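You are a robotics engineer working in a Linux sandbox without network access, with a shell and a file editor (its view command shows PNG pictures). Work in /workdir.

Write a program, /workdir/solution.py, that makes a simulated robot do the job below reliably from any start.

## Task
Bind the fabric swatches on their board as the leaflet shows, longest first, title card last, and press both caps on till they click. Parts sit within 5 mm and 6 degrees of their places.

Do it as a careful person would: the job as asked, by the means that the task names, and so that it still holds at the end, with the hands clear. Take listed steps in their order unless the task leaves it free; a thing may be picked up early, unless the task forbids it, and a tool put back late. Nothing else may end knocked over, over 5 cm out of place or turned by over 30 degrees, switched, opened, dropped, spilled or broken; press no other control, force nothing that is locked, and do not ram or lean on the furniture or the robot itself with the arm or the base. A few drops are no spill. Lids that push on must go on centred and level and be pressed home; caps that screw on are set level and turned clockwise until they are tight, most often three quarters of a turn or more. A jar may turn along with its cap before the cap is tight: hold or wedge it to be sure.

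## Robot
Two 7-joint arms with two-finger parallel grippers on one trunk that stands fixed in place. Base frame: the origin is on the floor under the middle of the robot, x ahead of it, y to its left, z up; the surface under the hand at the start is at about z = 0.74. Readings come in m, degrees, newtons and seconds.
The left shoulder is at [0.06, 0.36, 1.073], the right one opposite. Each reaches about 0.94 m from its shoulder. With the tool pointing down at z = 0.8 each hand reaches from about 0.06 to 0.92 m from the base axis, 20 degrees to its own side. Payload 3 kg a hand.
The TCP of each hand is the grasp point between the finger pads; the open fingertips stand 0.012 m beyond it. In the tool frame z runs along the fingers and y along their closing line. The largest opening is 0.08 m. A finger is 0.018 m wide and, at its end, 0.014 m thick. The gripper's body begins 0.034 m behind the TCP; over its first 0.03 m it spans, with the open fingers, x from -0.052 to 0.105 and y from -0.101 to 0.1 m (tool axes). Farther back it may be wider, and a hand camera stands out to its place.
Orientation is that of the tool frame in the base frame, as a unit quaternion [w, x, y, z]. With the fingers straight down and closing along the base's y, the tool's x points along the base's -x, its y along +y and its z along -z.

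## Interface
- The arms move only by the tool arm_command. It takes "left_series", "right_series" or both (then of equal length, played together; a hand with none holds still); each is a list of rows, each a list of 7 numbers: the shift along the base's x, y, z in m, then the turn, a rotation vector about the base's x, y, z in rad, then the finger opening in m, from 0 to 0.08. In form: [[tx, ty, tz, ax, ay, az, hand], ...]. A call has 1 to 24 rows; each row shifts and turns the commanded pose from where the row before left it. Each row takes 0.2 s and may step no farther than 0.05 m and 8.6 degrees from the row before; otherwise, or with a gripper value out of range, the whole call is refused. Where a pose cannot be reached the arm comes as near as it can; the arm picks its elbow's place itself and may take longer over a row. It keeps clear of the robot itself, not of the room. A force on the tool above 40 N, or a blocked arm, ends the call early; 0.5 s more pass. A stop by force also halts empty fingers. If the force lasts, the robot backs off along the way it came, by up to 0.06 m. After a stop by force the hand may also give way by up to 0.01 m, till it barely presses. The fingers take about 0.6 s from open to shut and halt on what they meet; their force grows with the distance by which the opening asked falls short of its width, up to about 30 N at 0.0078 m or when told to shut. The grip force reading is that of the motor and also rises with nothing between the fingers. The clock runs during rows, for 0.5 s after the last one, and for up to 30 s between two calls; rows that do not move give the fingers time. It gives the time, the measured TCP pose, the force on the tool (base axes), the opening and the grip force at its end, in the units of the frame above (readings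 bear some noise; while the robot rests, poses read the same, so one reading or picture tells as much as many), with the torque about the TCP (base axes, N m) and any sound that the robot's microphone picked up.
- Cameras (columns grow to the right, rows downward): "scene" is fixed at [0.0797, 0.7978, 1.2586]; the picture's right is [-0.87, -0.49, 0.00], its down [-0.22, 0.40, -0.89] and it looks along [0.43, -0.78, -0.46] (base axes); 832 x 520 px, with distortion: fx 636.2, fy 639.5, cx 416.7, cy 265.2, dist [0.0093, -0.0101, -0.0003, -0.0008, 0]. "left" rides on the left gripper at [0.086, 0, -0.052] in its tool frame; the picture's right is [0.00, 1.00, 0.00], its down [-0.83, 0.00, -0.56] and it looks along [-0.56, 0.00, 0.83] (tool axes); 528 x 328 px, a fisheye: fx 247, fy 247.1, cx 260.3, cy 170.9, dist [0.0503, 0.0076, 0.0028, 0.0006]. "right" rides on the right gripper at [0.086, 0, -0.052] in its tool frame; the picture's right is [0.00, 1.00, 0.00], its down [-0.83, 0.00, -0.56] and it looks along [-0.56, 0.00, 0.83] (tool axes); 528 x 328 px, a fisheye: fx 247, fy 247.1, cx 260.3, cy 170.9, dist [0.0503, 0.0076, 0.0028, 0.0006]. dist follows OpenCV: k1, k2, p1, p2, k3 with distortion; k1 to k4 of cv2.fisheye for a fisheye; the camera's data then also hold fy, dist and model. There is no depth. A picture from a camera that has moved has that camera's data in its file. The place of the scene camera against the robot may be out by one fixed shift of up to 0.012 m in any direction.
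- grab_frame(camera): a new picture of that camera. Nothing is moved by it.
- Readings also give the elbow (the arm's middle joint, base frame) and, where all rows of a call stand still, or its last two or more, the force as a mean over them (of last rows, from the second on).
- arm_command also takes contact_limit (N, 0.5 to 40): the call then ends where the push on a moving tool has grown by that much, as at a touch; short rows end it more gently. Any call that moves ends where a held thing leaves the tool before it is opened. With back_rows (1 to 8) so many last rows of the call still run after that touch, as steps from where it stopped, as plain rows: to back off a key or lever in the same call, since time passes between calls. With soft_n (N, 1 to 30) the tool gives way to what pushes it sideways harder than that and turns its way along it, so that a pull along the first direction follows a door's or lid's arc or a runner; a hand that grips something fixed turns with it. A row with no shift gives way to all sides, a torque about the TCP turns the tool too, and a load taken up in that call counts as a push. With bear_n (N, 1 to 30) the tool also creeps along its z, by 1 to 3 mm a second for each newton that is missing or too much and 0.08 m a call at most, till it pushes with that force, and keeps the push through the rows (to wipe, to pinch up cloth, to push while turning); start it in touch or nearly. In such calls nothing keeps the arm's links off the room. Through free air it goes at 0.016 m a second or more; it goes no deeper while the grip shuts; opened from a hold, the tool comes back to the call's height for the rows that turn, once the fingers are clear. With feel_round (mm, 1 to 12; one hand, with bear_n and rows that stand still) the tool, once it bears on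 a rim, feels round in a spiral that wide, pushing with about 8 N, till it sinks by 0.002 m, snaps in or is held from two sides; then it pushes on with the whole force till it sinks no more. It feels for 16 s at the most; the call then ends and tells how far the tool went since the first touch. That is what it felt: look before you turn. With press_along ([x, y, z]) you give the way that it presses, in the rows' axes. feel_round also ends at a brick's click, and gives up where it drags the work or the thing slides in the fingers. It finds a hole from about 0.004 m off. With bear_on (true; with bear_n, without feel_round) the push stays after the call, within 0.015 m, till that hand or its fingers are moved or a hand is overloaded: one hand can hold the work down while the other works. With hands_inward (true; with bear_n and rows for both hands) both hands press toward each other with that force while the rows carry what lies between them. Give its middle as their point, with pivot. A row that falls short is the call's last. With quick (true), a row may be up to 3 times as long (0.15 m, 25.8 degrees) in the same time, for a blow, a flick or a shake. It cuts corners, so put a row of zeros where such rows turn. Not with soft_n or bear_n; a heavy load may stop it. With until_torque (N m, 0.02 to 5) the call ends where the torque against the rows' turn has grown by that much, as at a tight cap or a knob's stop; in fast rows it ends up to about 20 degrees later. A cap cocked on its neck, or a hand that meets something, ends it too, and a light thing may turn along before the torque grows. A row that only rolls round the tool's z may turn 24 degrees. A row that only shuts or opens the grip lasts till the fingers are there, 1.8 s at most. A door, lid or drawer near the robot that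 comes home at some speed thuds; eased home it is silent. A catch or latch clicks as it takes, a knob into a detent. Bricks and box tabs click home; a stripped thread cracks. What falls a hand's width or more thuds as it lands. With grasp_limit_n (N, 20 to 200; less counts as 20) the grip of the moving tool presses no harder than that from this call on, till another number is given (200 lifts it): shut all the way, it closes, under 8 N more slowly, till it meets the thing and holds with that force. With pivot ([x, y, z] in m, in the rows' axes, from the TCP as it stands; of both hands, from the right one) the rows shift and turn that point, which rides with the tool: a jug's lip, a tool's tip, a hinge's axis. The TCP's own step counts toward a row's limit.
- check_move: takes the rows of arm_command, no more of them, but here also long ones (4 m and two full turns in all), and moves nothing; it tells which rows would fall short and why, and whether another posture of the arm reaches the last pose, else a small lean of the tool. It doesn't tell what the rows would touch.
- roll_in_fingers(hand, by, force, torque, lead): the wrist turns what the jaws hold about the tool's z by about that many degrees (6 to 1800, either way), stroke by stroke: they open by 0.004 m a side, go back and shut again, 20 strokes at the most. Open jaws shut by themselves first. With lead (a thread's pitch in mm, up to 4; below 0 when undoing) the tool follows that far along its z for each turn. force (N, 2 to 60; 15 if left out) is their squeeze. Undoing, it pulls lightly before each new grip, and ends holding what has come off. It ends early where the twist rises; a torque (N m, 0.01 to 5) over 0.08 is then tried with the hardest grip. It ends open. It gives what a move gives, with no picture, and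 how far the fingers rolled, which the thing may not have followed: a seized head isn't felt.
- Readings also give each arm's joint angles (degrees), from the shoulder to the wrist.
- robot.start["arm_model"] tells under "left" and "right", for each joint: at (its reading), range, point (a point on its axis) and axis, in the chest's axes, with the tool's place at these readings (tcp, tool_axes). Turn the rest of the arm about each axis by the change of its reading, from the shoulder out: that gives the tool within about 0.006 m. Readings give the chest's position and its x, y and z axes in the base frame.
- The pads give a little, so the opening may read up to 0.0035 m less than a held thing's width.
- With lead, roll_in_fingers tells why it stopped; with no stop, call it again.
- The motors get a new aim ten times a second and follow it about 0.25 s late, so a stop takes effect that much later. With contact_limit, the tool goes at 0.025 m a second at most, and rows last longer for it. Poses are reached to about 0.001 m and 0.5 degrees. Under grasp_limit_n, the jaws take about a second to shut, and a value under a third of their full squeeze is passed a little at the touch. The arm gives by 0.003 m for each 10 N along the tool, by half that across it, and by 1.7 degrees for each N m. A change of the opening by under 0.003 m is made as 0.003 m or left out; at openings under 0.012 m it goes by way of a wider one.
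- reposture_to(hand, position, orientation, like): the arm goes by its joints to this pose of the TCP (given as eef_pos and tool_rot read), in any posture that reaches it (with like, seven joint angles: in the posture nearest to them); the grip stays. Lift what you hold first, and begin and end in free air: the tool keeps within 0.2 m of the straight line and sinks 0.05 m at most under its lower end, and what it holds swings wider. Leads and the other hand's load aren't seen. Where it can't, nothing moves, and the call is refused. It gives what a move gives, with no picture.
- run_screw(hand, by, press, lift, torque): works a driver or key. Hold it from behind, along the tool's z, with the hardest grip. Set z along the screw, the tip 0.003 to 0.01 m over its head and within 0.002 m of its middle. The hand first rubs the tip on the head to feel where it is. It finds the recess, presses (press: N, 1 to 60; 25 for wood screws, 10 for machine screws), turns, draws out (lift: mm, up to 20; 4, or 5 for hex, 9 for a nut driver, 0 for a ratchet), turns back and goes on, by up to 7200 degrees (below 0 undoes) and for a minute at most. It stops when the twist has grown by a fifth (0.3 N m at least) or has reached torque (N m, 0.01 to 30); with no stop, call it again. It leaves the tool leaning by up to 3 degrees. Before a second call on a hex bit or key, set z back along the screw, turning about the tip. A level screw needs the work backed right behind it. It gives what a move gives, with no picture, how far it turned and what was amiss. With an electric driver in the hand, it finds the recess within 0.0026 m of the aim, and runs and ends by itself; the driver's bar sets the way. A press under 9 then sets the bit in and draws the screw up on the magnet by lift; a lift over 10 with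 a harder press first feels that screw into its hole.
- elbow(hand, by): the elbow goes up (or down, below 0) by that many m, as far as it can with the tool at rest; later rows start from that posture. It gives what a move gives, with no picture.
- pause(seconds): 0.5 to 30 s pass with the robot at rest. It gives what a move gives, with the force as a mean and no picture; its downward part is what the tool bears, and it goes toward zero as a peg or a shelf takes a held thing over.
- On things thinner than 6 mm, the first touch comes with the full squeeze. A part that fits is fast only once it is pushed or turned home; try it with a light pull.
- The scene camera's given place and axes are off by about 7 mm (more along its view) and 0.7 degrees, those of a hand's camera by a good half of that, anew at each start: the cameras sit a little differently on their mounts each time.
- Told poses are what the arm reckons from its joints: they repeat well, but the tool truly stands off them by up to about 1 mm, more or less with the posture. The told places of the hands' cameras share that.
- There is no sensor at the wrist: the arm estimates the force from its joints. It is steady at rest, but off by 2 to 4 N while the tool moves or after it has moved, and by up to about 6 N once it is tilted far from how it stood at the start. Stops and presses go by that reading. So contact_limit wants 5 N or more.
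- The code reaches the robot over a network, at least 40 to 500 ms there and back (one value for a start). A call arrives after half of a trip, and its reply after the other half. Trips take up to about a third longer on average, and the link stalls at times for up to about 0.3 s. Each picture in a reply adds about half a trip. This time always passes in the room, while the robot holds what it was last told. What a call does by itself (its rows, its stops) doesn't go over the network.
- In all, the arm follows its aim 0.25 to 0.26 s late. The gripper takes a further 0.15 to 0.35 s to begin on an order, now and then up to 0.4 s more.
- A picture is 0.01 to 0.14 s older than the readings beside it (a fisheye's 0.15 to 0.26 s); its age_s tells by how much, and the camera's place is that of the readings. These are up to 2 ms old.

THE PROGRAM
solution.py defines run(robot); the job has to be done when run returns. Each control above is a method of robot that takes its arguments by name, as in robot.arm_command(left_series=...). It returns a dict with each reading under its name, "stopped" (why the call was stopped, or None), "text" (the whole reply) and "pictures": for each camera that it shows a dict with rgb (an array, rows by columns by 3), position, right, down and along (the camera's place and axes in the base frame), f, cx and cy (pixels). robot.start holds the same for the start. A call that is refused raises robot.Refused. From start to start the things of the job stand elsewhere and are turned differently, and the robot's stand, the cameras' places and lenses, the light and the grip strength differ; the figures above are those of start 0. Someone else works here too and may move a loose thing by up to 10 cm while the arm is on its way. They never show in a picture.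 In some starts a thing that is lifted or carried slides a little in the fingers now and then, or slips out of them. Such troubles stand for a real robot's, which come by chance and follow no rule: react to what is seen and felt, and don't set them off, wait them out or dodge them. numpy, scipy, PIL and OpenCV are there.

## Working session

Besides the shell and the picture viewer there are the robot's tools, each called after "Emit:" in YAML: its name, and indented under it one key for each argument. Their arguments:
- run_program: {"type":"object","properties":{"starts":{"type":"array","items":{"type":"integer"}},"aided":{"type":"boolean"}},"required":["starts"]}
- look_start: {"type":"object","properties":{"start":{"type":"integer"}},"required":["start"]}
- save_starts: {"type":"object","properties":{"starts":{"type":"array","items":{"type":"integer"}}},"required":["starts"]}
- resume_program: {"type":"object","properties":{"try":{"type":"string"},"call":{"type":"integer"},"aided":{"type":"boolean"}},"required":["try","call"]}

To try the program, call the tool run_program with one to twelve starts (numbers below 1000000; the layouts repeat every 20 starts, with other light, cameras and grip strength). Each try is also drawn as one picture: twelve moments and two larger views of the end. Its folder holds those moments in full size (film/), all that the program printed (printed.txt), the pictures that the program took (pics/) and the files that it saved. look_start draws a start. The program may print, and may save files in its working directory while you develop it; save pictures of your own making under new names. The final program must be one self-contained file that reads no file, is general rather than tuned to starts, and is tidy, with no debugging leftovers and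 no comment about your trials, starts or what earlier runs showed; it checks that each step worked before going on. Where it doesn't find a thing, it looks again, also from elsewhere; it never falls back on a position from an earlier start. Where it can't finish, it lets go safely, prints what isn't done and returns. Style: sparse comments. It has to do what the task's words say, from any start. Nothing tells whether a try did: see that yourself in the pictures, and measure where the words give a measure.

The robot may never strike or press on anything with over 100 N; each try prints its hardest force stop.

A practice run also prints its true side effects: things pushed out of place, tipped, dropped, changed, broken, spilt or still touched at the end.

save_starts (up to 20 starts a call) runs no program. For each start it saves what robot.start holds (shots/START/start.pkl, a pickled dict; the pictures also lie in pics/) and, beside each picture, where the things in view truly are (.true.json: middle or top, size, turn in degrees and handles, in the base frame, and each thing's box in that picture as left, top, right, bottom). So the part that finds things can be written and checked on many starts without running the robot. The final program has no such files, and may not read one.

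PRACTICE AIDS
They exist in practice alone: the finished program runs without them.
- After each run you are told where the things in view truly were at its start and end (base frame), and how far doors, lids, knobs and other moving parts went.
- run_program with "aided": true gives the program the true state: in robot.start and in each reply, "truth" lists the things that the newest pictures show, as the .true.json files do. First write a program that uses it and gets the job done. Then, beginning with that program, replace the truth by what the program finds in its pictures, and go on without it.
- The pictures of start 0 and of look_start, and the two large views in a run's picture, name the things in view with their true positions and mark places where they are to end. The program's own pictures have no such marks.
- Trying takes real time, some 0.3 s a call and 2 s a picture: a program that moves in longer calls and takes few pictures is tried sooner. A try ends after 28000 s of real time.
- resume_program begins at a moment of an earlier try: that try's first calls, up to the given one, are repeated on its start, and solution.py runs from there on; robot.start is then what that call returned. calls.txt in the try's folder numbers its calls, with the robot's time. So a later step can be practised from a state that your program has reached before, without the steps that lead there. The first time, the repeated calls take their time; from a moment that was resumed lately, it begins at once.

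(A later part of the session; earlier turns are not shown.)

```bash
cd /workdir/dev; cat p4_brass.py p5_hand.py
```

```text
# ---------------------------------------------------------------- posts and caps

def post_outline(view, tip, floor):
    """Points on the outline of a post that shows down to floor, and their level normals."""
    depths, radii = np.array([0, 3 * MM, POST_TOP - floor]), np.array([1.3 * MM, POST_R, POST_R])
    away = tip - view.place
    bearing, distance = np.arctan2(away[1], away[0]), np.hypot(away[0], away[1])
    angles = bearing + np.arange(24) * np.pi / 12
    support = (distance * np.cos(angles - bearing)[:, None] + radii) / (depths - away[2])
    depth, radius = (column[np.argmax(support, 1)] for column in (depths, radii))
    if distance > 1.5 * POST_R:
        flank = np.linspace(depths[1], depths[2], 9)[1:-1]
        tangent = np.arccos(-POST_R / distance)
        angles = np.r_[angles, np.repeat([bearing + tangent, bearing - tangent], len(flank))]
        depth, radius = np.r_[depth, flank, flank], np.r_[radius, np.full(2 * len(flank), POST_R)]
    normals = np.stack([np.cos(angles), np.sin(angles), 0 * angles], 1)
    return tip + radius[:, None] * normals - np.outer(depth, UP), normals


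def brass_edges(view, points, normals, half):
    """How far along their normals the points lie from where brass ends, and how clear that edge is."""
    grain = view.grain(points).mean()
    half = max(half, 2 * grain)
    offsets = np.linspace(-half, half, 21)
    probes = points[:, None] + offsets[:, None] * normals[:, None]
    inner, outer = (view.colour(probes + s * 0.7 * grain * normals[:, None]) for s in (-1, 1))
    bright = np.maximum(inner, outer).max((1, 2))[:, None] + 15
    shift, strength = best_step((inner - outer) @ np.array([0.3, 0.5, -1.0]) / bright, offsets)
    return shift, ramp(strength, 0.01, 0.06) * view.sees(probes[:, ::10]).all(1)


def robust_step(normals, shift, weight, prior, grain):
    """The move that brings an outline onto its edges, and the misses that remain; its size may give a little."""
    jacobian, miss = np.column_stack([normals, np.ones(len(normals))]), shift
    for scale in np.geomspace(4 * grain, 0.5 * grain, 6):
        w = weight / np.sqrt(1 + (miss / scale) ** 2)
        x = np.linalg.lstsq(np.vstack([jacobian * w[:, None], np.diag([*prior, 1])]), np.r_[shift * w, 0, 0, 0, 0], rcond=None)[0]
        miss = shift - jacobian @ x
    return x[:3], miss


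def fit_post(view, tip, floor):
    """A post's tip moved onto its outline, and how many points of the outline agree."""
    tip, grain = at_height(tip, POST_TOP), float(view.grain(tip))
    for half in (1.8, 1.2, 1.0):
        points, normals = post_outline(view, tip, floor)
        shift, weight = brass_edges(view, points, normals, half * MM)
        behind = view.hit(view.project(points), floor)
        weight *= np.where(np.linalg.norm((behind - tip)[:, :2], axis=1) > HOLE_R + 0.6 * MM, 1, 0.25)
        move, miss = robust_step(normals, shift, weight, (0.05, 0.05, 1), grain)
        tip = tip + move
    return tip, float(np.sum(weight[abs(miss) < max(0.4 * MM, grain)]))


class Board:
    """Its frame lies midway between the posts, with x toward the end that they stand at."""

    def __init__(self, left, right, grain):
        self.tips = np.array([at_height(left, POST_TOP), at_height(right, POST_TOP)])
        self.place, self.yaw, self.grain = self.tips.mean(0), wrap(heading(left - right) - 90), grain

    def points(self, local):
        """Local x and y, with z as in the base frame."""
        return at_height(self.place, 0) + np.asarray(local) @ turn(self.yaw).T

    def stands_like(self, other):
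        return other is not None and apart(self.place, other.place) < 0.012 and abs(wrap(self.yaw - other.yaw)) < 8

    def posts(self, floor):
        return [np.vstack([at_height(tip, z) + (POST_R + MM) * circle(8) for z in (floor, POST_TOP + MM)]) for tip in self.tips]

    def stack(self, count, margin=0.0):
        layers = [lattice([MARGIN - LENGTHS[i] - margin, MARGIN + margin], [-WIDTH / 2 - margin, WIDTH / 2 + margin],
                          [BOARD_TOP, stack_top(i + 1)]) for i in range(count)]
        return [self.points(layer) for layer in layers]


def stack_top(count):
    return BOARD_TOP + count * THICK


def find_tips(view, floor):
    """Places where the picture shows a thin upright brass rod between floor and the posts' height."""
    yellow = view.yellowness()
    thin = cv2.morphologyEx(yellow, cv2.MORPH_TOPHAT, np.ones((21, 21), np.uint8))
    pixels = np.argwhere((thin > 0.22) & (yellow > 0.3) & (view.clear > 0))[:, ::-1]
    tips = view.hit(pixels.astype(float), POST_TOP - 2 * MM)
    tips = tips[(view.grain(tips) < 1.8 * MM) & (np.sum((tips - view.place) * view.frame[:, 2], 1) > 0)]
    if not len(tips):
        return []
    away = (tips - view.place) * [1, 1, 0]
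    away /= np.linalg.norm(away, axis=1, keepdims=True) + 1e-9
    clear = POST_R + 1.2 * MM + view.grain(tips)[:, None]
    beside = np.cross(away, UP) * clear
    rod = tips - np.linspace(0, 0.8 * (POST_TOP - 2 * MM - floor), 7)[:, None, None] * UP
    core = view.pick(yellow, rod)
    contrast = core - np.maximum(view.pick(yellow, rod + beside), view.pick(yellow, rod - beside))
    end = core[0] - view.pick(yellow, tips + away * clear)
    score = np.minimum(np.sort(contrast, 0)[:5].mean(0), end) + 0.1 * (contrast[0] + end)
    found = []
    for i in np.argsort(-score)[:600]:
        if score[i] > 0.2 and all(apart(tips[i], tip) > 5 * MM for tip, _ in found):
            found.append((tips[i], float(score[i])))
    fits = [(*fit_post(view, tip, floor), score) for tip, score in found[:12]]
    return [(tip, score) for tip, agree, score in fits if agree > 4]


def is_wood(colour):
    red, blue = np.moveaxis(chroma(colour), -1, 0)
    return (red > 0.1) & (red < 0.42) & (blue < -0.14) & (blue > -0.62)


def rim_match(view, board, count):
    """How well wood fills the board's rim and ends outside it, from -1 to 1."""
    def border(grow, z):
        xs = np.linspace(BOARD_END - BOARD_L + 12 * MM, BOARD_END - 12 * MM, 20)
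        sides = lattice(xs, [-BOARD_W / 2 - grow, BOARD_W / 2 + grow], [z])
        ends = lattice([BOARD_END - BOARD_L - grow, BOARD_END + grow], np.linspace(-24, 24, 10) * MM, [z])
        return board.points(np.vstack([sides, ends]))

    view, shares = view.without(*board.stack(count, 2 * MM)), []
    for points, wood in ((border(-4 * MM, BOARD_TOP), True), (border(12 * MM, TABLE + 6 * MM), False)):
        points = points[view.sees(points)]
        shares.append(np.sum(2.0 * (is_wood(view.colour(points)) == wood) - 1) / (len(points) + 4))
    return float(min(shares))


def shows_cap(view, posts):
    """Whether a cap shows on a post at each of the places."""
    probes = posts[:, None] * [1, 1, 0] + (CAP_HOME + 5 * MM) * UP + 5 * MM * circle(8)
    return np.median(view.pick(view.yellowness(), probes), 1) > 0.65


def find_board(view, count, capped=False, known=None):
    """The board with that many cards on it and perhaps a cap on its left post, or None; its known place needs less proof."""
    tips = find_tips(view, stack_top(count))
    best, most = None, 0.0
    for right, first in tips:
        grain, around = float(view.grain(right)), right + HOLE_GAP * circle(180)
        for left, second in [(left, first) for left in around[shows_cap(view, around)]] if capped else tips:
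            board, score = Board(left, right, grain), min(first, second)
            if abs(apart(left, right) - HOLE_GAP) > MM + 2 * grain or (known and abs(wrap(board.yaw - known.yaw)) > 90):
                continue
            match = rim_match(view, board, count) + 0.6 * (score > 0.6 and board.stands_like(known))
            if match > 0.3 and match * score > most:
                best, most = board, match * score
    return best


class Cap(Thing):
    """Its frame lies at its middle, with z toward the dome."""

    width = 2 * CAP_R
    shape = np.vstack([radius * circle(36) + height * UP for height, radius in CAP_PROFILE])

    def corners(self):
        return self.points(self.shape)

    def skin(self):
        return self.points(np.vstack([self.shape[::3], CAP_R * circle(12)]) * 1.1)


def frame_along(axis):
    return turn(heading(axis), elevation(axis) - 90)


def cap_outline(view, cap):
    """Evenly spaced points on the cap's outline, in the plane through its middle that faces the camera, and their normals."""
    reach, frame = np.linalg.norm(cap.place - view.place), frame_along(cap.place - view.place)
    q = (cap.corners() - view.place) @ frame
    hull = cv2.convexHull((q[:, :2] / q[:, 2:] * reach).astype(np.float32))[:, 0]
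    hull = np.vstack([hull, hull[:1]])
    way = np.r_[0, np.cumsum(np.linalg.norm(np.diff(hull, axis=0), axis=1))]
    flat = np.stack([np.interp(np.linspace(0, way[-1], 40, endpoint=False), way, column) for column in hull.T], 1)
    along = np.roll(flat, -1, 0) - np.roll(flat, 1, 0)
    normals = along[:, ::-1] * [1, -1] / np.linalg.norm(along, axis=1, keepdims=True)
    return cap.place + flat @ frame[:, :2].T, normals @ frame[:, :2].T


def fit_cap(views, cap):
    """The cap moved onto its outline; with one picture it keeps its height."""
    grain = np.mean([np.linalg.norm(view.place - cap.place) / view.focal[0] for view in views])
    for half in (3.0, 1.8, 1.2):
        outlines = [cap_outline(view, cap) for view in views]
        shift, weight = np.hstack([brass_edges(view, *outline, half * MM) for view, outline in zip(views, outlines)])
        normals = np.vstack([normals for _, normals in outlines])
        move, miss = robust_step(normals, shift, weight, (0.05, 0.05, 0.05 if len(views) > 1 else 50), grain)
        cap = cap.moved(cap.place + move)
    shown = sum(view.sees(points).sum() for view, (points, _) in zip(views, outlines))
    cap.support = float(np.sum(weight * np.exp(-0.5 * (miss / max(0.3 * MM, 0.6 * grain)) ** 2)) / max(shown, 25 * len(views)))
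    return cap


def bore_darkness(view, cap):
    """How much darker the middle of the cap's upper end is than all around it."""
    probes = cap.place + CAP_H / 2 * UP + np.array([MM, 5 * MM])[:, None, None] * circle(12)
    inner, outer = np.log(view.colour(probes)[..., 0] + 10)
    return float(np.percentile(outer, 20) - np.median(inner))


def best_cap(views, place, headings=36):
    """The cap near the place as it fits the pictures best: upright, on its head, on its side or on its dome's flank."""
    standing = fit_cap(views, Cap(place, turn(0)))
    domes = np.vstack([circle(headings), circle(headings // 2) - 1.38 * UP])
    lying = max((fit_cap(views, Cap(standing.place, frame_along(dome))) for dome in domes), key=lambda cap: cap.support)
    if lying.support > standing.support + 0.03:
        return lying
    if np.mean([bore_darkness(view, standing) for view in views]) > 0.1:
        standing.axes = frame_along(-UP)
    return standing


def brass_blobs(view):
    """Pixels at the middles of the brass things of about a cap's size."""
    step, height = MM, view.place[2] - TABLE
    grid = level_grid(view.place, min(0.3, 2 * height), min(0.32, 2 * height), step, TABLE + CAP_H)
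    yellow = view.pick(view.yellowness(), grid)
    usable = cv2.erode((view.sees(grid) & (view.grain(grid) < 2.1 * MM)).astype(np.uint8), ring(6))
    around = ring(17).astype(np.float32)
    core = cv2.blur(np.minimum(yellow, 1.1), (11, 11))
    score = cv2.GaussianBlur(core - cv2.filter2D(yellow, -1, around / around.sum()), (0, 0), 2) * usable * (core > 0.78)
    return [view.project(grid[at]) for at in peaks(score, 0.33, 15)[:8]]


# ---------------------------------------------------------------- moving

LENS = np.array([0.086, 0, -0.052])
# Boxes round the hand's body, its camera and the wrist (tool frame).
BODY = np.array([[[-0.023, -0.103, -0.06], [0.023, 0.103, -0.035]],
                 [[-0.053, -0.02, -0.12], [0.033, 0.02, -0.049]],
                 [[-0.033, -0.103, -0.12], [0.033, 0.103, -0.06]],
                 [[0.072, -0.018, -0.09], [0.113, 0.018, -0.049]],
                 [[-0.06, -0.06, -0.25], [0.06, 0.06, -0.12]]])
BODY_CORNERS = np.vstack([lattice(*box.T) for box in BODY])


def posture(yaw, lean):
    """Tool axes with the camera toward yaw and the fingers leaning that way by lean (degrees)."""
    return turn(yaw, lean) * [1, -1, -1]


def lean_of(axes):
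    return elevation(axes[:, 0])


def sight_angles(pose, points):
    """How far back from the tool's z the camera sees the points: its picture begins at -4 degrees, the fingers at 48."""
    local = (points - pose[0]) @ pose[1] - LENS
    return np.degrees(np.arctan2(-local[:, 0], local[:, 2]))


def finger_depth(axes):
    """How far the fingertips stand below the TCP."""
    return 0.012 * -axes[2, 2] + 0.009 * abs(axes[2, 0])


def landing(pose, openings, points):
    """How far above the pose the hand, coming down, meets the table or a point, with its fingers anywhere in openings."""
    inner, outer = np.array(openings) / 2
    finger = np.array([[[-0.009, inner, -0.012], [0.009, outer + 0.014, 0.012]],
                       [[-0.011, inner + 0.003, -0.024], [0.011, outer + 0.021, -0.012]],
                       [[-0.012, inner + 0.006, -0.036], [0.012, outer + 0.028, -0.024]]])
    boxes = np.vstack([finger, finger * [1, -1, 1], BODY[:4]])
    up = np.where(abs(pose[1][2]) < 1e-6, 1e-6, pose[1][2])
    points = points[np.hypot(*(points - pose[0])[:, :2].T) < 0.14]
    times = (((points - pose[0]) @ pose[1]).T[None, None] - boxes[..., None]) / up[:, None]
    enter, leave = times.min(1).max(1), times.max(1).min(1)
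    return float(np.max(leave[enter < leave], initial=TABLE - pose[0][2] - (boxes * up).min(1).sum(1).min()))


def strain(slack):
    return 2 * ramp(-slack, -0.035, 0) if slack > 2 * MM else np.inf


class Hand:
    def __init__(self, robot, name):
        self.robot, self.name = robot, name
        self.side = 1 if name == "left" else -1
        self.shoulder = np.array(robot.start["chest position"]) + robot.start["arm_model"][name]["point"][0]
        self.camera = Camera()
        self.grip, self.held, self.released = 0.08, None, None
        self.leaflet, self.parked, self.heard = np.inf, False, ""
        self._read(robot.start)

    def _read(self, reply):
        w, x, y, z = reply[self.name + "_tool_rot"]
        self.tcp, self.axes = np.array(reply[self.name + "_eef_pos"]), Rotation.from_quat([x, y, z, w]).as_matrix()
        self.opening, self.stopped, self.reply = reply[self.name + "_opening"], reply.get("stopped"), reply
        if self.held and ("left the tool" in (self.stopped or "") or abs(self.opening - self.held.width) > 5 * MM):
            self._lose()
        self._listen(reply)

    def _lose(self):
        if self.held:
            self.released, self.held = self.load, None

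    def _listen(self, reply):
        self.heard += "".join(line for line in reply["text"].splitlines() if line.startswith("heard"))

    @property
    def pose(self):
        return self.tcp, self.axes

    @property
    def load(self):
        """The held thing in the base frame."""
        return self.held.carried_by(*self.pose)

    @property
    def wound_up(self):
        joints = self.reply[self.name + "_joint angles"]
        return abs(joints[0]) > 75 or abs(joints[2]) > 65 or abs(joints[4]) > 100

    def winding(self, axes):
        """The tool's heading, counted the way that this wrist can turn."""
        middle = 115 * self.side
        return middle + wrap(heading(axes[:, 1]) + 90 - middle)

    def slack(self, *poses):
        """Roughly how far the poses lie inside the arm's reach and the wrist's range, and in front of the leaflet."""
        spare = []
        for tcp, axes in poses:
            flange = tcp - 0.207 * axes[:, 2] - self.shoulder
            outward = flange - axes[:, 2] * (flange @ axes[:, 2])
            wrist = flange - 0.088 * outward / np.linalg.norm(outward)
            stretch = np.linalg.norm(wrist)
            forearm = elevation(wrist) - 12 - np.degrees(np.arccos(min(1, (stretch + 0.0476 / stretch) / 0.786)))
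            bend = 90 + forearm - np.degrees(np.arcsin(axes[:, 2] @ turn(heading(flange))[:, 0]))
            roll = self.side * (self.winding(axes) - heading(flange))
            body = tcp + BODY_CORNERS @ axes.T
            gap = self.leaflet + np.min(LEAFLET_SLOPE * (body[:, 2] - TABLE) - body[:, 0])
            spare += [0.719 - stretch, (roll + 32) * 3 * MM, (295 - roll) * 3 * MM, max(bend + 6, 1) * 3 * MM, 3 * gap + 6 * MM]
        return min(spare)

    def drawn_in(self, tcp, axes):
        """The pose, or the nearest one toward the shoulder that has some slack."""
        inward = turn(heading(self.shoulder - tcp))[:, 0]
        poses = [(tcp + pull * inward, axes) for pull in np.arange(0, 0.2, 0.01)]
        return max(poses, key=lambda pose: min(self.slack(pose), 0.01))

    def lookout(self, point, axes, height, slant=0.0):
        """The pose at that height from which the camera looks back at the point, by slant from straight down if it can."""
        angle = np.radians(np.clip(lean_of(axes) + slant, 16, 36))
        ray, lens = axes @ [-np.sin(angle), 0, np.cos(angle)], axes @ LENS
        return point - lens - ray * (point[2] - height - lens[2]) / ray[2], axes

    def between(self, start, goal, shares):
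        (p, a), (q, b) = start, goal
        first, last = self.winding(a), self.winding(b)
        rest = Rotation.from_matrix(turn(-last) @ b @ a.T @ turn(first)).as_rotvec()
        return [(p + t * (q - p), turn(first + t * (last - first)) @ spin(t * rest) @ turn(-first) @ a) for t in shares]

    def rows(self, start, goal, step=0.035):
        (_, a), (_, b) = self.between(start, goal, (0, 0.1))
        angle = 10 * np.degrees(Rotation.from_matrix(b @ a.T).magnitude())
        count = int(np.ceil(max(np.linalg.norm(goal[0] - start[0]) / step, angle / 7.0, 1)))
        poses = self.between(start, goal, np.linspace(0, 1, count + 1))
        return [[*(q - p), *Rotation.from_matrix(b @ a.T).as_rotvec(), self.grip] for (p, a), (q, b) in zip(poses, poses[1:])]

    def still(self, count):
        return [[0.0] * 6 + [self.grip]] * count

    def play(self, rows, **options):
        """Runs the rows; tells whether they ran to their end."""
        for i in range(0, len(rows), 24):
            series = {self.name + "_series": np.array(rows[i:i + 24], float).tolist()}
            self._read(self.robot.arm_command(**series, **options))
            self.parked = False
            if self.stopped or "out of reach" in self.reply["text"]:
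                return False
        return True

    def move(self, tcp, axes=None, step=0.035, **options):
        goal = np.array(tcp, float), self.axes if axes is None else axes
        done = self.play(self.rows(self.pose, goal, step) + self.still(1), **options)
        return done and np.linalg.norm(self.tcp - goal[0]) < 4 * MM

    def rise(self, z=CARRY):
        return self.tcp[2] > z or self.move(at_height(self.tcp, z))

    def lower(self, tcp, axes):
        """Goes down to the pose, slowly at the end, or till something is touched; tells whether it got there."""
        near = tcp + 4 * MM * UP, axes
        self.play(self.rows(self.pose, near) + self.rows(near, (tcp, axes), MM) + self.still(1), contact_limit=9)
        there = np.linalg.norm(self.tcp - tcp) < 2.5 * MM
        if self.stopped and there:
            self.move(self.tcp + 0.7 * MM * UP)
        return there

    def _via(self, start, goal):
        """A pose halfway, drawn toward the shoulder as far as the turn on the way needs."""
        (tcp, axes), = self.between(start, goal, [0.5])
        inward, enough, shares = turn(heading(self.shoulder - tcp))[:, 0], min(self.slack(start, goal), 0.012), [0.3, 0.6, 0.99]
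        return max(((tcp + pull * inward, axes) for pull in np.arange(0, 0.15, 0.02)),
                   key=lambda via: min(enough, self.slack(*self.between(start, via, shares), *self.between(goal, via, shares))))

    def _hop(self, tcp, axes, height):
        start, over, rows = self.pose, (at_height(tcp, height), axes), []
        if self.tcp[2] < height - 3 * MM:
            start = at_height(self.tcp, height), self.axes
            rows += self.rows(self.pose, start) + self.still(1)
        via = self._via(start, over)
        rows += self.rows(start, via) + self.rows(via, over) + self.still(1)
        if tcp[2] < height:
            rows += self.rows(over, (tcp, axes)) + self.still(1)
        return self.play(rows) and np.linalg.norm(self.tcp - tcp) < 4 * MM

    def travel(self, tcp, axes):
        """Goes over everything on the table to the pose; a wound-up arm is straightened on the way."""
        tcp, height = np.array(tcp, float), max(CARRY, tcp[2])
        if self._hop(tcp, axes, height):
            return True
        if self.stopped:
            return False
        self.park(straighten=True)
        return self._hop(tcp, axes, height)

    def park(self, straighten=False):
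        if self.parked and not straighten:
            return
        tcp, axes = np.array([0.58, 0.44 * self.side, 0.92]), posture(35 * self.side, 5)
        if not self._hop(tcp, axes, tcp[2]) or straighten or self.wound_up:
            x, y, z, w = Rotation.from_matrix(axes).as_quat()
            try:
                self._read(self.robot.reposture_to(hand=self.name, position=tcp.tolist(), orientation=[w, x, y, z],
                                                   like=[-9, 8, 0, 135, 0, 35, -150]))
            except self.robot.Refused:
                return
        self.parked = True

    def settle(self, tcp, axes):
        """Corrects the pose until the held thing stands where it should."""
        lever = self.held.place
        for gain in (1.0, 0.8, 0.6, 0.6, 0.5, 0.6, 0.5, 0.5):
            twist = Rotation.from_matrix(axes @ self.axes.T).as_rotvec()
            miss = tcp + axes @ lever - self.tcp - self.axes @ lever
            if np.hypot(*miss[:2]) < 0.3 * MM and abs(miss[2]) < 1.2 * MM and np.linalg.norm(twist) < 0.012:
                return True
            twist = twist * (np.linalg.norm(twist) > 0.006)
            by = (miss - np.cross(twist, self.axes @ lever)) * gain
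            if not self.play(self.rows(self.pose, (self.tcp + by, spin(twist * gain) @ self.axes))):
                return False
        return np.linalg.norm(miss) < 2 * MM

    def set_grip(self, opening, **options):
        self._lose()
        self.grip = opening
        self.play(self.still(4), **options)

    def grasp(self, thing, force):
        """Shuts the fingers; tells whether they hold something of the thing's width, and opens them again if not."""
        opening = self.grip
        self.set_grip(0.0, grasp_limit_n=force)
        if abs(self.opening - thing.width) < 3.5 * MM:
            self.held = thing.held_by(*self.pose)
        else:
            self.set_grip(opening)
        return self.held is not None

    def look(self):
        reply = self.robot.grab_frame(camera=self.name)
        self._listen(reply)
        return View(reply["pictures"][self.name], self.camera, self.tcp, self.axes, self.opening)
```

```bash
cd /workdir/dev; cat p6_scene.py; sed -n 1,300p p7_job.py
```

```text
# ---------------------------------------------------------------- the scene

class Scene:
    """Where the things were last seen, and how far the work has got."""

    def __init__(self):
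        self.cards, self.tints, self.rests, self.caps = [], [], [], []
        self.board, self.bound, self.capped = None, 0, 0
        self.leaflet = np.inf

    @property
    def card(self):
        """The card whose turn it is."""
        return self.cards[self.bound]

    def lay_out(self, cards, tints):
        """Notes the cards, the rests under them and, right behind the farthest thing, the foot of the leaflet."""
        self.cards, self.tints = cards, tints
        comb = np.vstack([patch(-0.055, 0.055, 0.014, -THICK), patch(-0.009, 0.009, 0.044, SPINE_TOP - ON_REST)])
        self.rests = [card.points(comb + [MARGIN - card.length / 2, 0, 0]) for card in cards]
        self.leaflet = 12 * MM + max(points[:, 0].max() for points in [self.surfaces(), self.card.corners()])

    def surfaces(self, skip=1):
        """Points on the flat things, leaving out so many of the loose cards that come next."""
        board = self.board
        parts = self.rests + [card.skin() for card in self.cards[self.bound + skip:]]
        parts += [board.points(patch(MARGIN - LENGTHS[i], MARGIN, WIDTH / 2, stack_top(i + 1))) for i in range(self.bound)]
        return np.vstack(parts + [board.points(patch(BOARD_END - BOARD_L, BOARD_END, BOARD_W / 2, BOARD_TOP))])

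    def obstacles(self, but=None, posts=(0, 1)):
        """Points on the tops of all things but the card whose turn it is."""
        caps = [cap for cap in self.caps if cap is not but]
        caps += [Cap(at_height(tip, CAP_HOME), turn(0)) for tip in self.board.tips[:self.capped]]
        tips = [self.board.tips[post] + (POST_R + MM) * circle(8) for post in posts]
        return np.vstack([self.surfaces(), *tips] + [cap.skin() for cap in caps])

    def which(self, card):
        """Index of a card that was seen again; only one that has been in the hand can lie face down."""
        if card.title:
            return TITLE
        if card.face_down:
            return min(self.bound, TITLE - 1)
        return int(np.argmin([np.linalg.norm(card.tint - tint) for tint in self.tints[:TITLE]]))

    def note_board(self, view):
        """Updates the board if it shows; tells whether it stands where it was expected."""
        old, new = self.board, find_board(view, self.bound, self.capped, self.board)
        self.board = new or old
        return old.stands_like(new)

    def note_cards(self, view):
        """Updates the loose cards that show in the picture; tells whether the next one is among them."""
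        seen = {}
        for card in sorted(find_cards(view, self.tints[self.bound:]), key=lambda card: card.support - card.face_down):
            seen[self.which(card)] = card
        if self.bound not in seen:
            card = fit_card(view, self.card, level=self.card.tilt < 1)
            if card.support > 0.7 and self.looks_like_next(view, card):
                seen[self.bound] = card
        for index, card in seen.items():
            old = self.cards[index]
            moved = apart(view.hit(view.project(card.place), old.place[2]), old.place) > 8 * MM or abs(wrap(card.yaw - old.yaw)) > 8
            if index == self.bound or (index > self.bound and moved):
                card.length = LENGTHS[index]
                self.cards[index] = self.come_to_rest(view, card, index == self.bound)
        return self.bound in seen

    def looks_like_next(self, view, card, least=0.2):
        back, card = shows_back(view, card), copy.copy(card)
        if back or card.face_down:
            return back and card.face_down
        return read_fabric(view, card) > least and np.argmin([np.linalg.norm(card.tint - t) for t in self.tints]) == self.bound

    def come_to_rest(self, view, card, on_top):
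        """A level card is moved along the line of sight to the height of what it seems to lie on."""
        under = self.surfaces() if on_top else NOTHING
        levels = ON_REST, TABLE + THICK, np.max(under[card.gaps(under) < -3 * MM, 2], initial=TABLE) + THICK
        z = min(levels, key=lambda z: abs(z - card.place[2]))
        if card.tilt < 1 and abs(card.place[2] - z) < 5.5 * min(card.grain + 0.1 * MM, MM):
            return card.moved(view.hit(view.project(card.place), z))
        return card

    def note_card_home(self, view):
        """Counts the next card as bound if the picture shows it on both posts, and tells whether it does."""
        board = find_board(view, self.bound + 1, known=self.board)
        if not board:
            return False
        home = at_height(board.place, stack_top(self.bound + 1))
        card = fit_card(view, self.card.moved(home, turn(board.yaw)))
        if card.support < 0.6 or np.linalg.norm(card.place - home) > 3 * MM:
            return False
        view, card.face_down = view.without(*board.posts(home[2])), False
        if not (self.looks_like_next(view, card, 0.6) and starts_in_place(view, card, self.tints[self.bound])):
            return False
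        self.board, self.bound = board, self.bound + 1
        return True

    def note_caps(self, view):
        """Adds the loose caps that show in the picture, and forgets those that should show and don't."""
        tops, seen = cKDTree(self.surfaces(0)), []
        for pixel in brass_blobs(view):
            ray = np.array([view.hit(pixel, z) for z in np.arange(CAP_HOME, TABLE + CAP_H / 2 - MM, -2 * MM)])
            resting = np.r_[tops.query(ray - CAP_H / 2 * UP)[0][:-1] < 3 * MM, True]
            cap = best_cap([view], ray[np.argmax(resting)], 6)
            taken = [*self.board.tips[:self.capped], *(other.place for other in seen)]
            if cap.support > 0.45 and cap.place[0] < self.leaflet + 0.05 and all(apart(cap.place, p) > 1.4 * CAP_R for p in taken):
                seen.append(cap)
        self.caps = seen + [cap for cap in self.caps if all(apart(cap.place, new.place) > 1.6 * CAP_R for new in seen)
                            and not (view.sees(cap.place + 3 * CAP_R * circle(8)).all() and view.grain(cap.place) < MM)]


def cards_on_rests(view):
    return [card.moved(view.hit(view.project(card.place), ON_REST)) for card in find_cards(view)]


def group_sightings(views):
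    groups = []
    for view in views:
        for card in find_cards(view):
            pixels = view.project(card.points(HOLES))
            place = view.hit(pixels, ON_REST).mean(0)
            near = [group for first, group in groups if apart(first, place) < 0.025]
            if not near:
                groups.append((place, []))
            (near[0] if near else groups[-1][1]).append((view, pixels, 0.25 * card.grain))
    return [group for _, group in groups]


def rank_cards(sightings):
    """The cards in binding order with their tints, or None if some are missing."""
    groups = []
    for card in sorted(sightings, key=lambda card: card.grain):
        near = [g for g in groups if apart(g[0].place, card.place) < 0.02 and np.linalg.norm(g[0].tint - card.tint) < 0.25]
        if not near:
            groups.append([])
        (near[0] if near else groups[-1]).append(card)
    cost = np.ones((len(LENGTHS), len(groups)))
    for j, group in enumerate(groups):
        lengths = [card.length for card in group if card.length]
        if group[0].title:
            cost[TITLE, j] = 0.01 * group[0].grain
        elif lengths:
            cost[:TITLE, j] = abs(LENGTHS[:TITLE] - np.median(lengths))
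    rows, cols = linear_sum_assignment(cost ** 2)
    if len(rows) < len(LENGTHS) or cost[rows, cols].max() > 9 * MM:
        return None
    cards = [Card(groups[j][0].place, groups[j][0].axes, LENGTHS[i], i == TITLE) for i, j in zip(rows, cols)]
    tints = [np.median([card.tint for card in groups[j]], 0) for j in cols]
    if min(np.linalg.norm(a - b) for i, a in enumerate(tints[:TITLE]) for b in tints[:i]) < 0.05:
        return None
    return cards, tints


# ---------------------------------------------------------------- the job

TRIES = 24
GAP = 1.1 * MM
BITE = 3.4 * MM
DETOUR = 12.0
TIP_OVER = 103
OPEN_TABLE = np.array([[0.40, -0.40], [0.72, 0.46]])


class Stuck(Exception):
    pass


class Job:
    def __init__(self, robot):
        self.hands = [Hand(robot, "left"), Hand(robot, "right")]
        self.scene = Scene()
        self.setbacks, self.chance = 0, np.random.default_rng(0)

    def make_room(self, hand):
        for other in self.hands:
            if other is not hand:
                other.park()
        if hand.wound_up and not hand.held:
            hand.park(straighten=True)

    def cheapest(self, options, judge):
        """Cost and outcome of the best option; after setbacks the costs are blurred, so that other ways get their turn."""
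        blur, best = 0.6 * np.clip(self.setbacks - 1, 0, 4), (np.inf, None)
        for cost, option in sorted(((cost + blur * self.chance.random(), rest) for cost, *rest in options), key=lambda o: o[0]):
            if cost >= best[0]:
                break
            extra, outcome = judge(*option)
            if cost + extra < best[0]:
                best = cost + extra, outcome
        return best

    # ------------------------------------------------------------ looking

    def overview(self, hand, x, y, z=0.93):
        hand.travel([x, y, z], posture(180, 0))
        return hand.look()

    def calibrate(self, hand, views, attempt):
        """Looks at one card from several sides to learn how the camera sits on the hand."""
        cards = [card for view in views for card in cards_on_rests(view)]
        if not cards:
            return False
        card = min(cards, key=lambda card: apart(card.place, [0.65, (0.25, 0.1, 0.4)[attempt] * hand.side]))
        for yaw, lean, back, z in ((180, 0, -0.03, 0.0), (90, 10, 0.03, 0.0), (10, 20, 0.06, 0.03), (10, 20, 0.0, 0.0)):
            yaw *= hand.side
            tcp = at_height(card.place, CARRY + z - 0.01) - back * turn(yaw)[:, 0] - [0.03 * (lean == 10), 0, 0]
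            hand.travel([min(tcp[0], 0.74), *tcp[1:]], posture(yaw, lean))
            views.append(hand.look())
        for _ in range(2):
            hand.camera.sightings = group_sightings(views)
            miss = hand.camera.calibrate()
        sides = [np.ptp([hand.winding(view.axes) for view, _, _ in group]) for group in hand.camera.sightings]
        return miss < 1.5 * MM and max(sides, default=0) > 80

    def survey(self):
        scene, views, sightings = self.scene, [], []
        for hand in self.hands:
            if views:
                self.make_room(hand)
            for attempt in range(3):
                own = [self.overview(hand, x, y * hand.side) for x, y in ((0.46, 0.1), (0.46, 0.34), (0.64, 0.32), (0.63, 0.08))]
                for view in own:
                    hand.camera.learn_cast(view)
                if self.calibrate(hand, own, attempt):
                    break
            views += own
        more = [(hand, x, y * hand.side) for hand in self.hands[::-1]
                for x, y in ((0.42, 0.03), (0.54, 0.18), (0.5, 0.44), (0.7, 0.42), (0.72, 0.2), (0.56, 0.0))]
        fresh = list(views)
        while True:
            for view in fresh:
                sightings += cards_on_rests(view)
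                board = find_board(view, 0)
                if board and (not board.stands_like(scene.board) or board.grain < 1.3 * scene.board.grain):
                    scene.board = board
            ranked = rank_cards(sightings)
            if ranked and scene.board:
                break
            if not more:
                raise Stuck("the board was not found" if ranked else "not all of the cards were found")
            hand, x, y = more.pop(0)
            self.make_room(hand)
            fresh = [self.overview(hand, x, y, 0.9)]
            views += fresh
        scene.lay_out(*ranked)
        for view in views:
            scene.note_caps(view)
        scene.leaflet = max([scene.leaflet] + [cap.place[0] + CAP_R + 12 * MM for cap in scene.caps])
        for hand in self.hands:
            hand.leaflet = scene.leaflet

    def look_at(self, point, height=CARRY - 5 * MM, slant=0.0, hand=None):
        """A picture from above the point, by the nearer hand or by the given one, which then keeps its posture."""
        if hand:
            postures = [hand.axes]
        else:
            hand = self.hands[int(point[1] < 0)]
            postures = [posture(heading(point - hand.shoulder) + 10 * hand.side, lean) for lean in (20, 12, 4, -4, -12)]
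        self.make_room(hand)
        poses = [hand.drawn_in(*hand.lookout(point, axes, height, slant)) for axes in postures]
        hand.travel(*max(poses, key=lambda pose: min(hand.slack(pose), 0.04)))
        return hand.look()

    def views_around(self, near, hand=None):
        """Pictures from above a place, then from all round it and, with empty hands, from all over the table."""
        spots = [near + step for step in np.vstack([[0, 0, 0], 0.09 * circle(5)])]
        if not hand:
            spots += sorted(lattice([0.43, 0.61, 0.79], [-0.42, -0.25, -0.08, 0.09, 0.26, 0.43]), key=lambda spot: apart(spot, near))
        for spot in spots:
            yield self.look_at(np.array([np.clip(spot[0], 0.42, self.scene.leaflet - 0.04), spot[1], ON_REST]), 0.89, hand=hand)

    def seek_board(self, hand):
        """Looks for the board with the loaded hand; failing that, puts the load down and searches the table."""
        scene, old = self.scene, self.scene.board
        for searcher in (hand, None):
            for view in self.views_around(old.place, searcher):
                scene.note_board(view.without(hand.load.corners()) if hand.held else view)
                if scene.board is not old:
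                    return
            self.put_down(hand)
        raise Stuck("the board was not found again")

    # ------------------------------------------------------------ making room for a good hold

    def put_down(self, hand):
        """Lays what the hand holds on an open spot of the table; a face-down card is stood on end there to tip over."""
        if not hand.held:
            return
        held, around = hand.held, self.scene.obstacles()
        lean = np.clip(lean_of(held.axes.T), -26, 47)
        tipping = held.face_down and lean > 37
        aim = self.scene.board.yaw + 180 * tipping

        def judge(spot, yaw):
            axes = posture(yaw, lean)
            lying = held.carried_by(spot, axes)
            if tipping:
                axes = posture(yaw, lean - TIP_OVER)
                spot = lying.skin().mean(0) - (held.length / 2 - 0.015) * turn(yaw)[:, 0]
            depth = TABLE - held.carried_by(spot, axes).corners()[:, 2].min()
            tcp = spot + (max(depth, landing((spot, axes), (0, 0), NOTHING)) + 1.5 * MM) * UP
            cost = strain(hand.slack((tcp, axes), (at_height(tcp, tcp[2] + 0.08), axes)))
            if cost == np.inf or lying.corners()[:, 0].min() < OPEN_TABLE[0, 0] - 0.05:
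                return np.inf, None
            cost += abs(wrap(lying.yaw - aim)) / 60 * isinstance(held, Card) + 6 * ramp(-lying.gaps(around).min(), -0.04, 0)
            return cost + 6 * (landing((tcp, axes), (0, held.width + 0.025), around) > 0), (tcp, axes)

        spots = lattice(*(np.arange(low, high, 0.02) for low, high in OPEN_TABLE.T), [TABLE])
        spots = spots[cKDTree(around[:, :2]).query(spots[:, :2])[0] > 0.045]
        options = [(apart(spot, hand.tcp) / 0.3 + apart(spot, [0.55, 0]) / 0.3 + abs(yaw - hand.winding(hand.axes)) / 400, spot, yaw)
                   for spot in spots for yaw in hand.side * np.arange(-30, 270, 20)]
        _, pose = self.cheapest(options, judge)
        if pose and hand.travel(pose[0] + 0.08 * UP, pose[1]):
            hand.lower(*pose)
        elif hand.held:
            hand.lower(at_height(hand.tcp, TABLE + 0.018), hand.axes)
        tipping = tipping and hand.held
        hand.set_grip(held.width + 0.012)
        if tipping:
            hand.move(hand.tcp - 0.04 * hand.axes[:, 2] + 0.04 * UP, step=0.01, contact_limit=9)
        hand.rise()

    def shove(self, thing):
        """Moves a thing that the fingers can't get round into the open: pushed by its edge, or drawn by its top."""
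        around, skin = self.scene.obstacles(but=thing), thing.skin()
        around = around[thing.gaps(around) < 0.3]
        others, middle = cKDTree(around[:, :2]), skin.mean(0)
        up = thing.axes[:, 2] if isinstance(thing, Card) else UP
        underside, propped = (thing.corners() @ up).min(), thing.gaps(around).min() < -2 * MM

        def hits(shift):
            return np.sum((thing.gaps(around - shift) < 0) & ((around - shift) @ up > underside + 2.5 * MM))

        def outside(point):
            return apart(point, np.clip(point[:2], *OPEN_TABLE))

        def trouble(step):
            crowded = np.mean(others.query((skin + step)[:, :2])[0] < 0.025)
            bumps = max(hits(share * step) for share in (0.25, 0.5, 0.75, 1)) - hits(0)
            return 8 * crowded + max(bumps, 0) / 8 + max(outside(middle + step) - outside(middle), 0) / 0.015

        def judge(hand, axes, step, drawn):
            way = step / np.linalg.norm(step)
            rim = skin[skin @ way < (skin @ way).min() + 3 * MM]
            tcp = middle if drawn else rim.mean(0) - 0.017 * way
            cost = strain(hand.slack(*[(at_height(tcp + share * step, z), axes) for share in (0, 1) for z in (ON_REST, CARRY)]))
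            if cost == np.inf:
                return cost, None
            lowest = max(landing((tcp + share * step, axes), (0, 0.008), around) for share in np.linspace(0, 1, 7)) + GAP
            if drawn:
                lift = landing((tcp, axes), (0, 0), skin)
                return cost + 8 * (lowest > lift), (hand, tcp + lift * UP, axes, step, drawn)
            bite = np.percentile(rim[:, 2], 60) - (tcp[2] + lowest - finger_depth(axes))
            return (cost if bite > 2.5 * MM else np.inf), (hand, tcp + lowest * UP, axes, step + 0.008 * way, drawn)

        options = []
        for angle in range(0, 360, 45):
            yaw = thing.yaw + angle
            for far in (0.03, 0.06, 0.09, 0.13):
                step = far * turn(yaw)[:, 0]
                cost = far / 0.06 + trouble(step)
                options += [(cost + extra + abs(lean) / 15 + 1 - hand.side * middle[1], hand, posture(yaw + flip, lean), step, drawn)
                            for hand in self.hands for flip in (0, 180) for lean in (0, 12, -12, 24)
                            for drawn, extra in ((False, angle % 90 / 15), (True, 1.5 + 8 * propped))]
        _, plan = self.cheapest(options, judge)
        if not plan:
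            raise Stuck("a part lies out of reach")
        hand, tcp, axes, step, drawn = plan
        self.make_room(hand)
        hand.grip = 0.0
        if hand.travel(at_height(tcp, max(CARRY, tcp[2] + 0.02)), axes) and hand.move(tcp + 0.015 * UP, contact_limit=9):
            if drawn:
                hand.move(tcp - 0.008 * UP, step=2 * MM, contact_limit=6)
                hand.move(hand.tcp + step, step=5 * MM, bear_n=6)
            elif hand.lower(tcp, axes):
                hand.move(hand.tcp + step, step=7 * MM, contact_limit=9)
        near = thing.place + (hand.tcp - tcp) * [1, 1, 0]
        hand.rise()
        hand.set_grip(0.07)
        return near

    # ------------------------------------------------------------ cards

    def seek_card(self, near):
        scene = self.scene
        for view in self.views_around(near):
            if scene.note_card_home(view):
                return
            scene.note_board(view)
            if scene.note_cards(view):
                scene.note_cards(self.look_at(scene.card.points([-0.01, 0, 0])))
                return
        raise Stuck(f"card {scene.bound + 1} was not found again")

    def board_poses(self, held):
        """Where the hand looks at the posts, hovers over them and lets go of the held card."""
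        scene, lens = self.scene, (LENS - held.place) @ held.axes
        back = max(0.032, MARGIN + 0.008 + (MARGIN - lens[0]) * 0.04 / lens[2])
        spots = [[-back, 0, POST_TOP + THICK + 0.02], [0, 0, POST_TOP + THICK + 3 * MM], [0, 0, stack_top(scene.bound + 1) + MM]]
        look, hover, low = (held.tool_pose(scene.board.points(spot), turn(scene.board.yaw)) for spot in spots)
        return look, hover, low

    def threading(self, hand, held, around):
        """The cost of threading the card with that hold, and the height at which the hand has to let go."""
        look, hover, low = self.board_poses(held)
        angles = sight_angles(look, np.vstack([self.scene.board.tips, held.carried_by(*look).points(HOLES)]))
        cost = strain(hand.slack(look, hover, low))
        if cost == np.inf or held.face_down or angles.min() < 3 or angles.max() > 56:
            return np.inf, None
        z = low[0][2] + max(0, landing(low, (WIDTH - 6 * MM, 0.069), around) + MM)
        return (cost + max(0, z - low[0][2] - 8 * MM) / (5 * MM), z) if z < hover[0][2] - 7.5 * MM else (np.inf, None)

    def plan_card(self):
        """The hand, the hold and the opening for the next card; a hold that doesn't suit the board is the last choice."""
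        card, around = self.scene.card, self.scene.obstacles()

        def judge(hand, hold, back, opening, margin):
            tcp, axes = card.points([-back, 0, 2 * MM]), card.axes @ hold
            cost = strain(hand.slack((tcp, axes), (at_height(tcp, CARRY), axes)))
            lift = max(0, landing((tcp, axes), (WIDTH - 2 * MM, opening + 2 * margin), around) + GAP) if cost < np.inf else 1
            if finger_depth(hold) - 2 * MM - lift * card.axes[2, 2] < BITE:
                return np.inf, None
            held = card.held_by(tcp + lift * UP, axes)
            cost += lift / (1.5 * MM) * (1 + abs(back + MARGIN - card.length / 2) / 0.05)
            return cost + min(self.threading(hand, held, around)[0], DETOUR), (hand, held, opening)

        def awkwardness(flip, lean, back):
            if not card.face_down:
                return abs(lean - 20) / 30 + abs(back - 35 * MM) / 0.03 + 1.5 * (back < 0.02) + flip / 90
            ahead = card.length - MARGIN - back if flip else MARGIN + back
            return (47 - lean) / 5 + abs(ahead - 0.075) / 0.015

        leans = (47, 41) if card.face_down else (20, 27, 34, 41, 12, 4, -4, -12)
        backs = [back for back in np.array([35, 29, 42, 49, 58, 68, 82, 100, 15, 0]) * MM if back < card.length - 0.021]
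        openings = [(0, 0.072, 5 * MM), (0.5, 0.067, 4 * MM), (1.3, 0.063, 3 * MM), (3.5, 0.062, MM)]
        options = [(awkwardness(flip, lean, back) + tight + 0.5 - hand.side * card.place[1], hand, posture(flip, lean), back, *opening)
                   for hand in self.hands for flip in (0, 180) for lean in leans for back in backs for tight, *opening in openings]
        return self.cheapest(options, judge)[1]

    def pick_card(self, hand, held, opening):
        """Takes the next card by its edges, unless it lies otherwise than was planned for."""
        scene = self.scene
        self.make_room(hand)
        hand.grip = opening
        planned = scene.card
        tcp, axes = held.tool_pose(planned.place, planned.axes)
        if not hand.travel(at_height(tcp, max(CARRY - 0.01, tcp[2] + 0.04)), axes):
            return False
        for last in (False, True):
            view = hand.look()
            scene.note_caps(view)
            if not scene.note_cards(view) and view.sees(scene.card.points(HOLES)).all():
                self.seek_card(planned.place)
```

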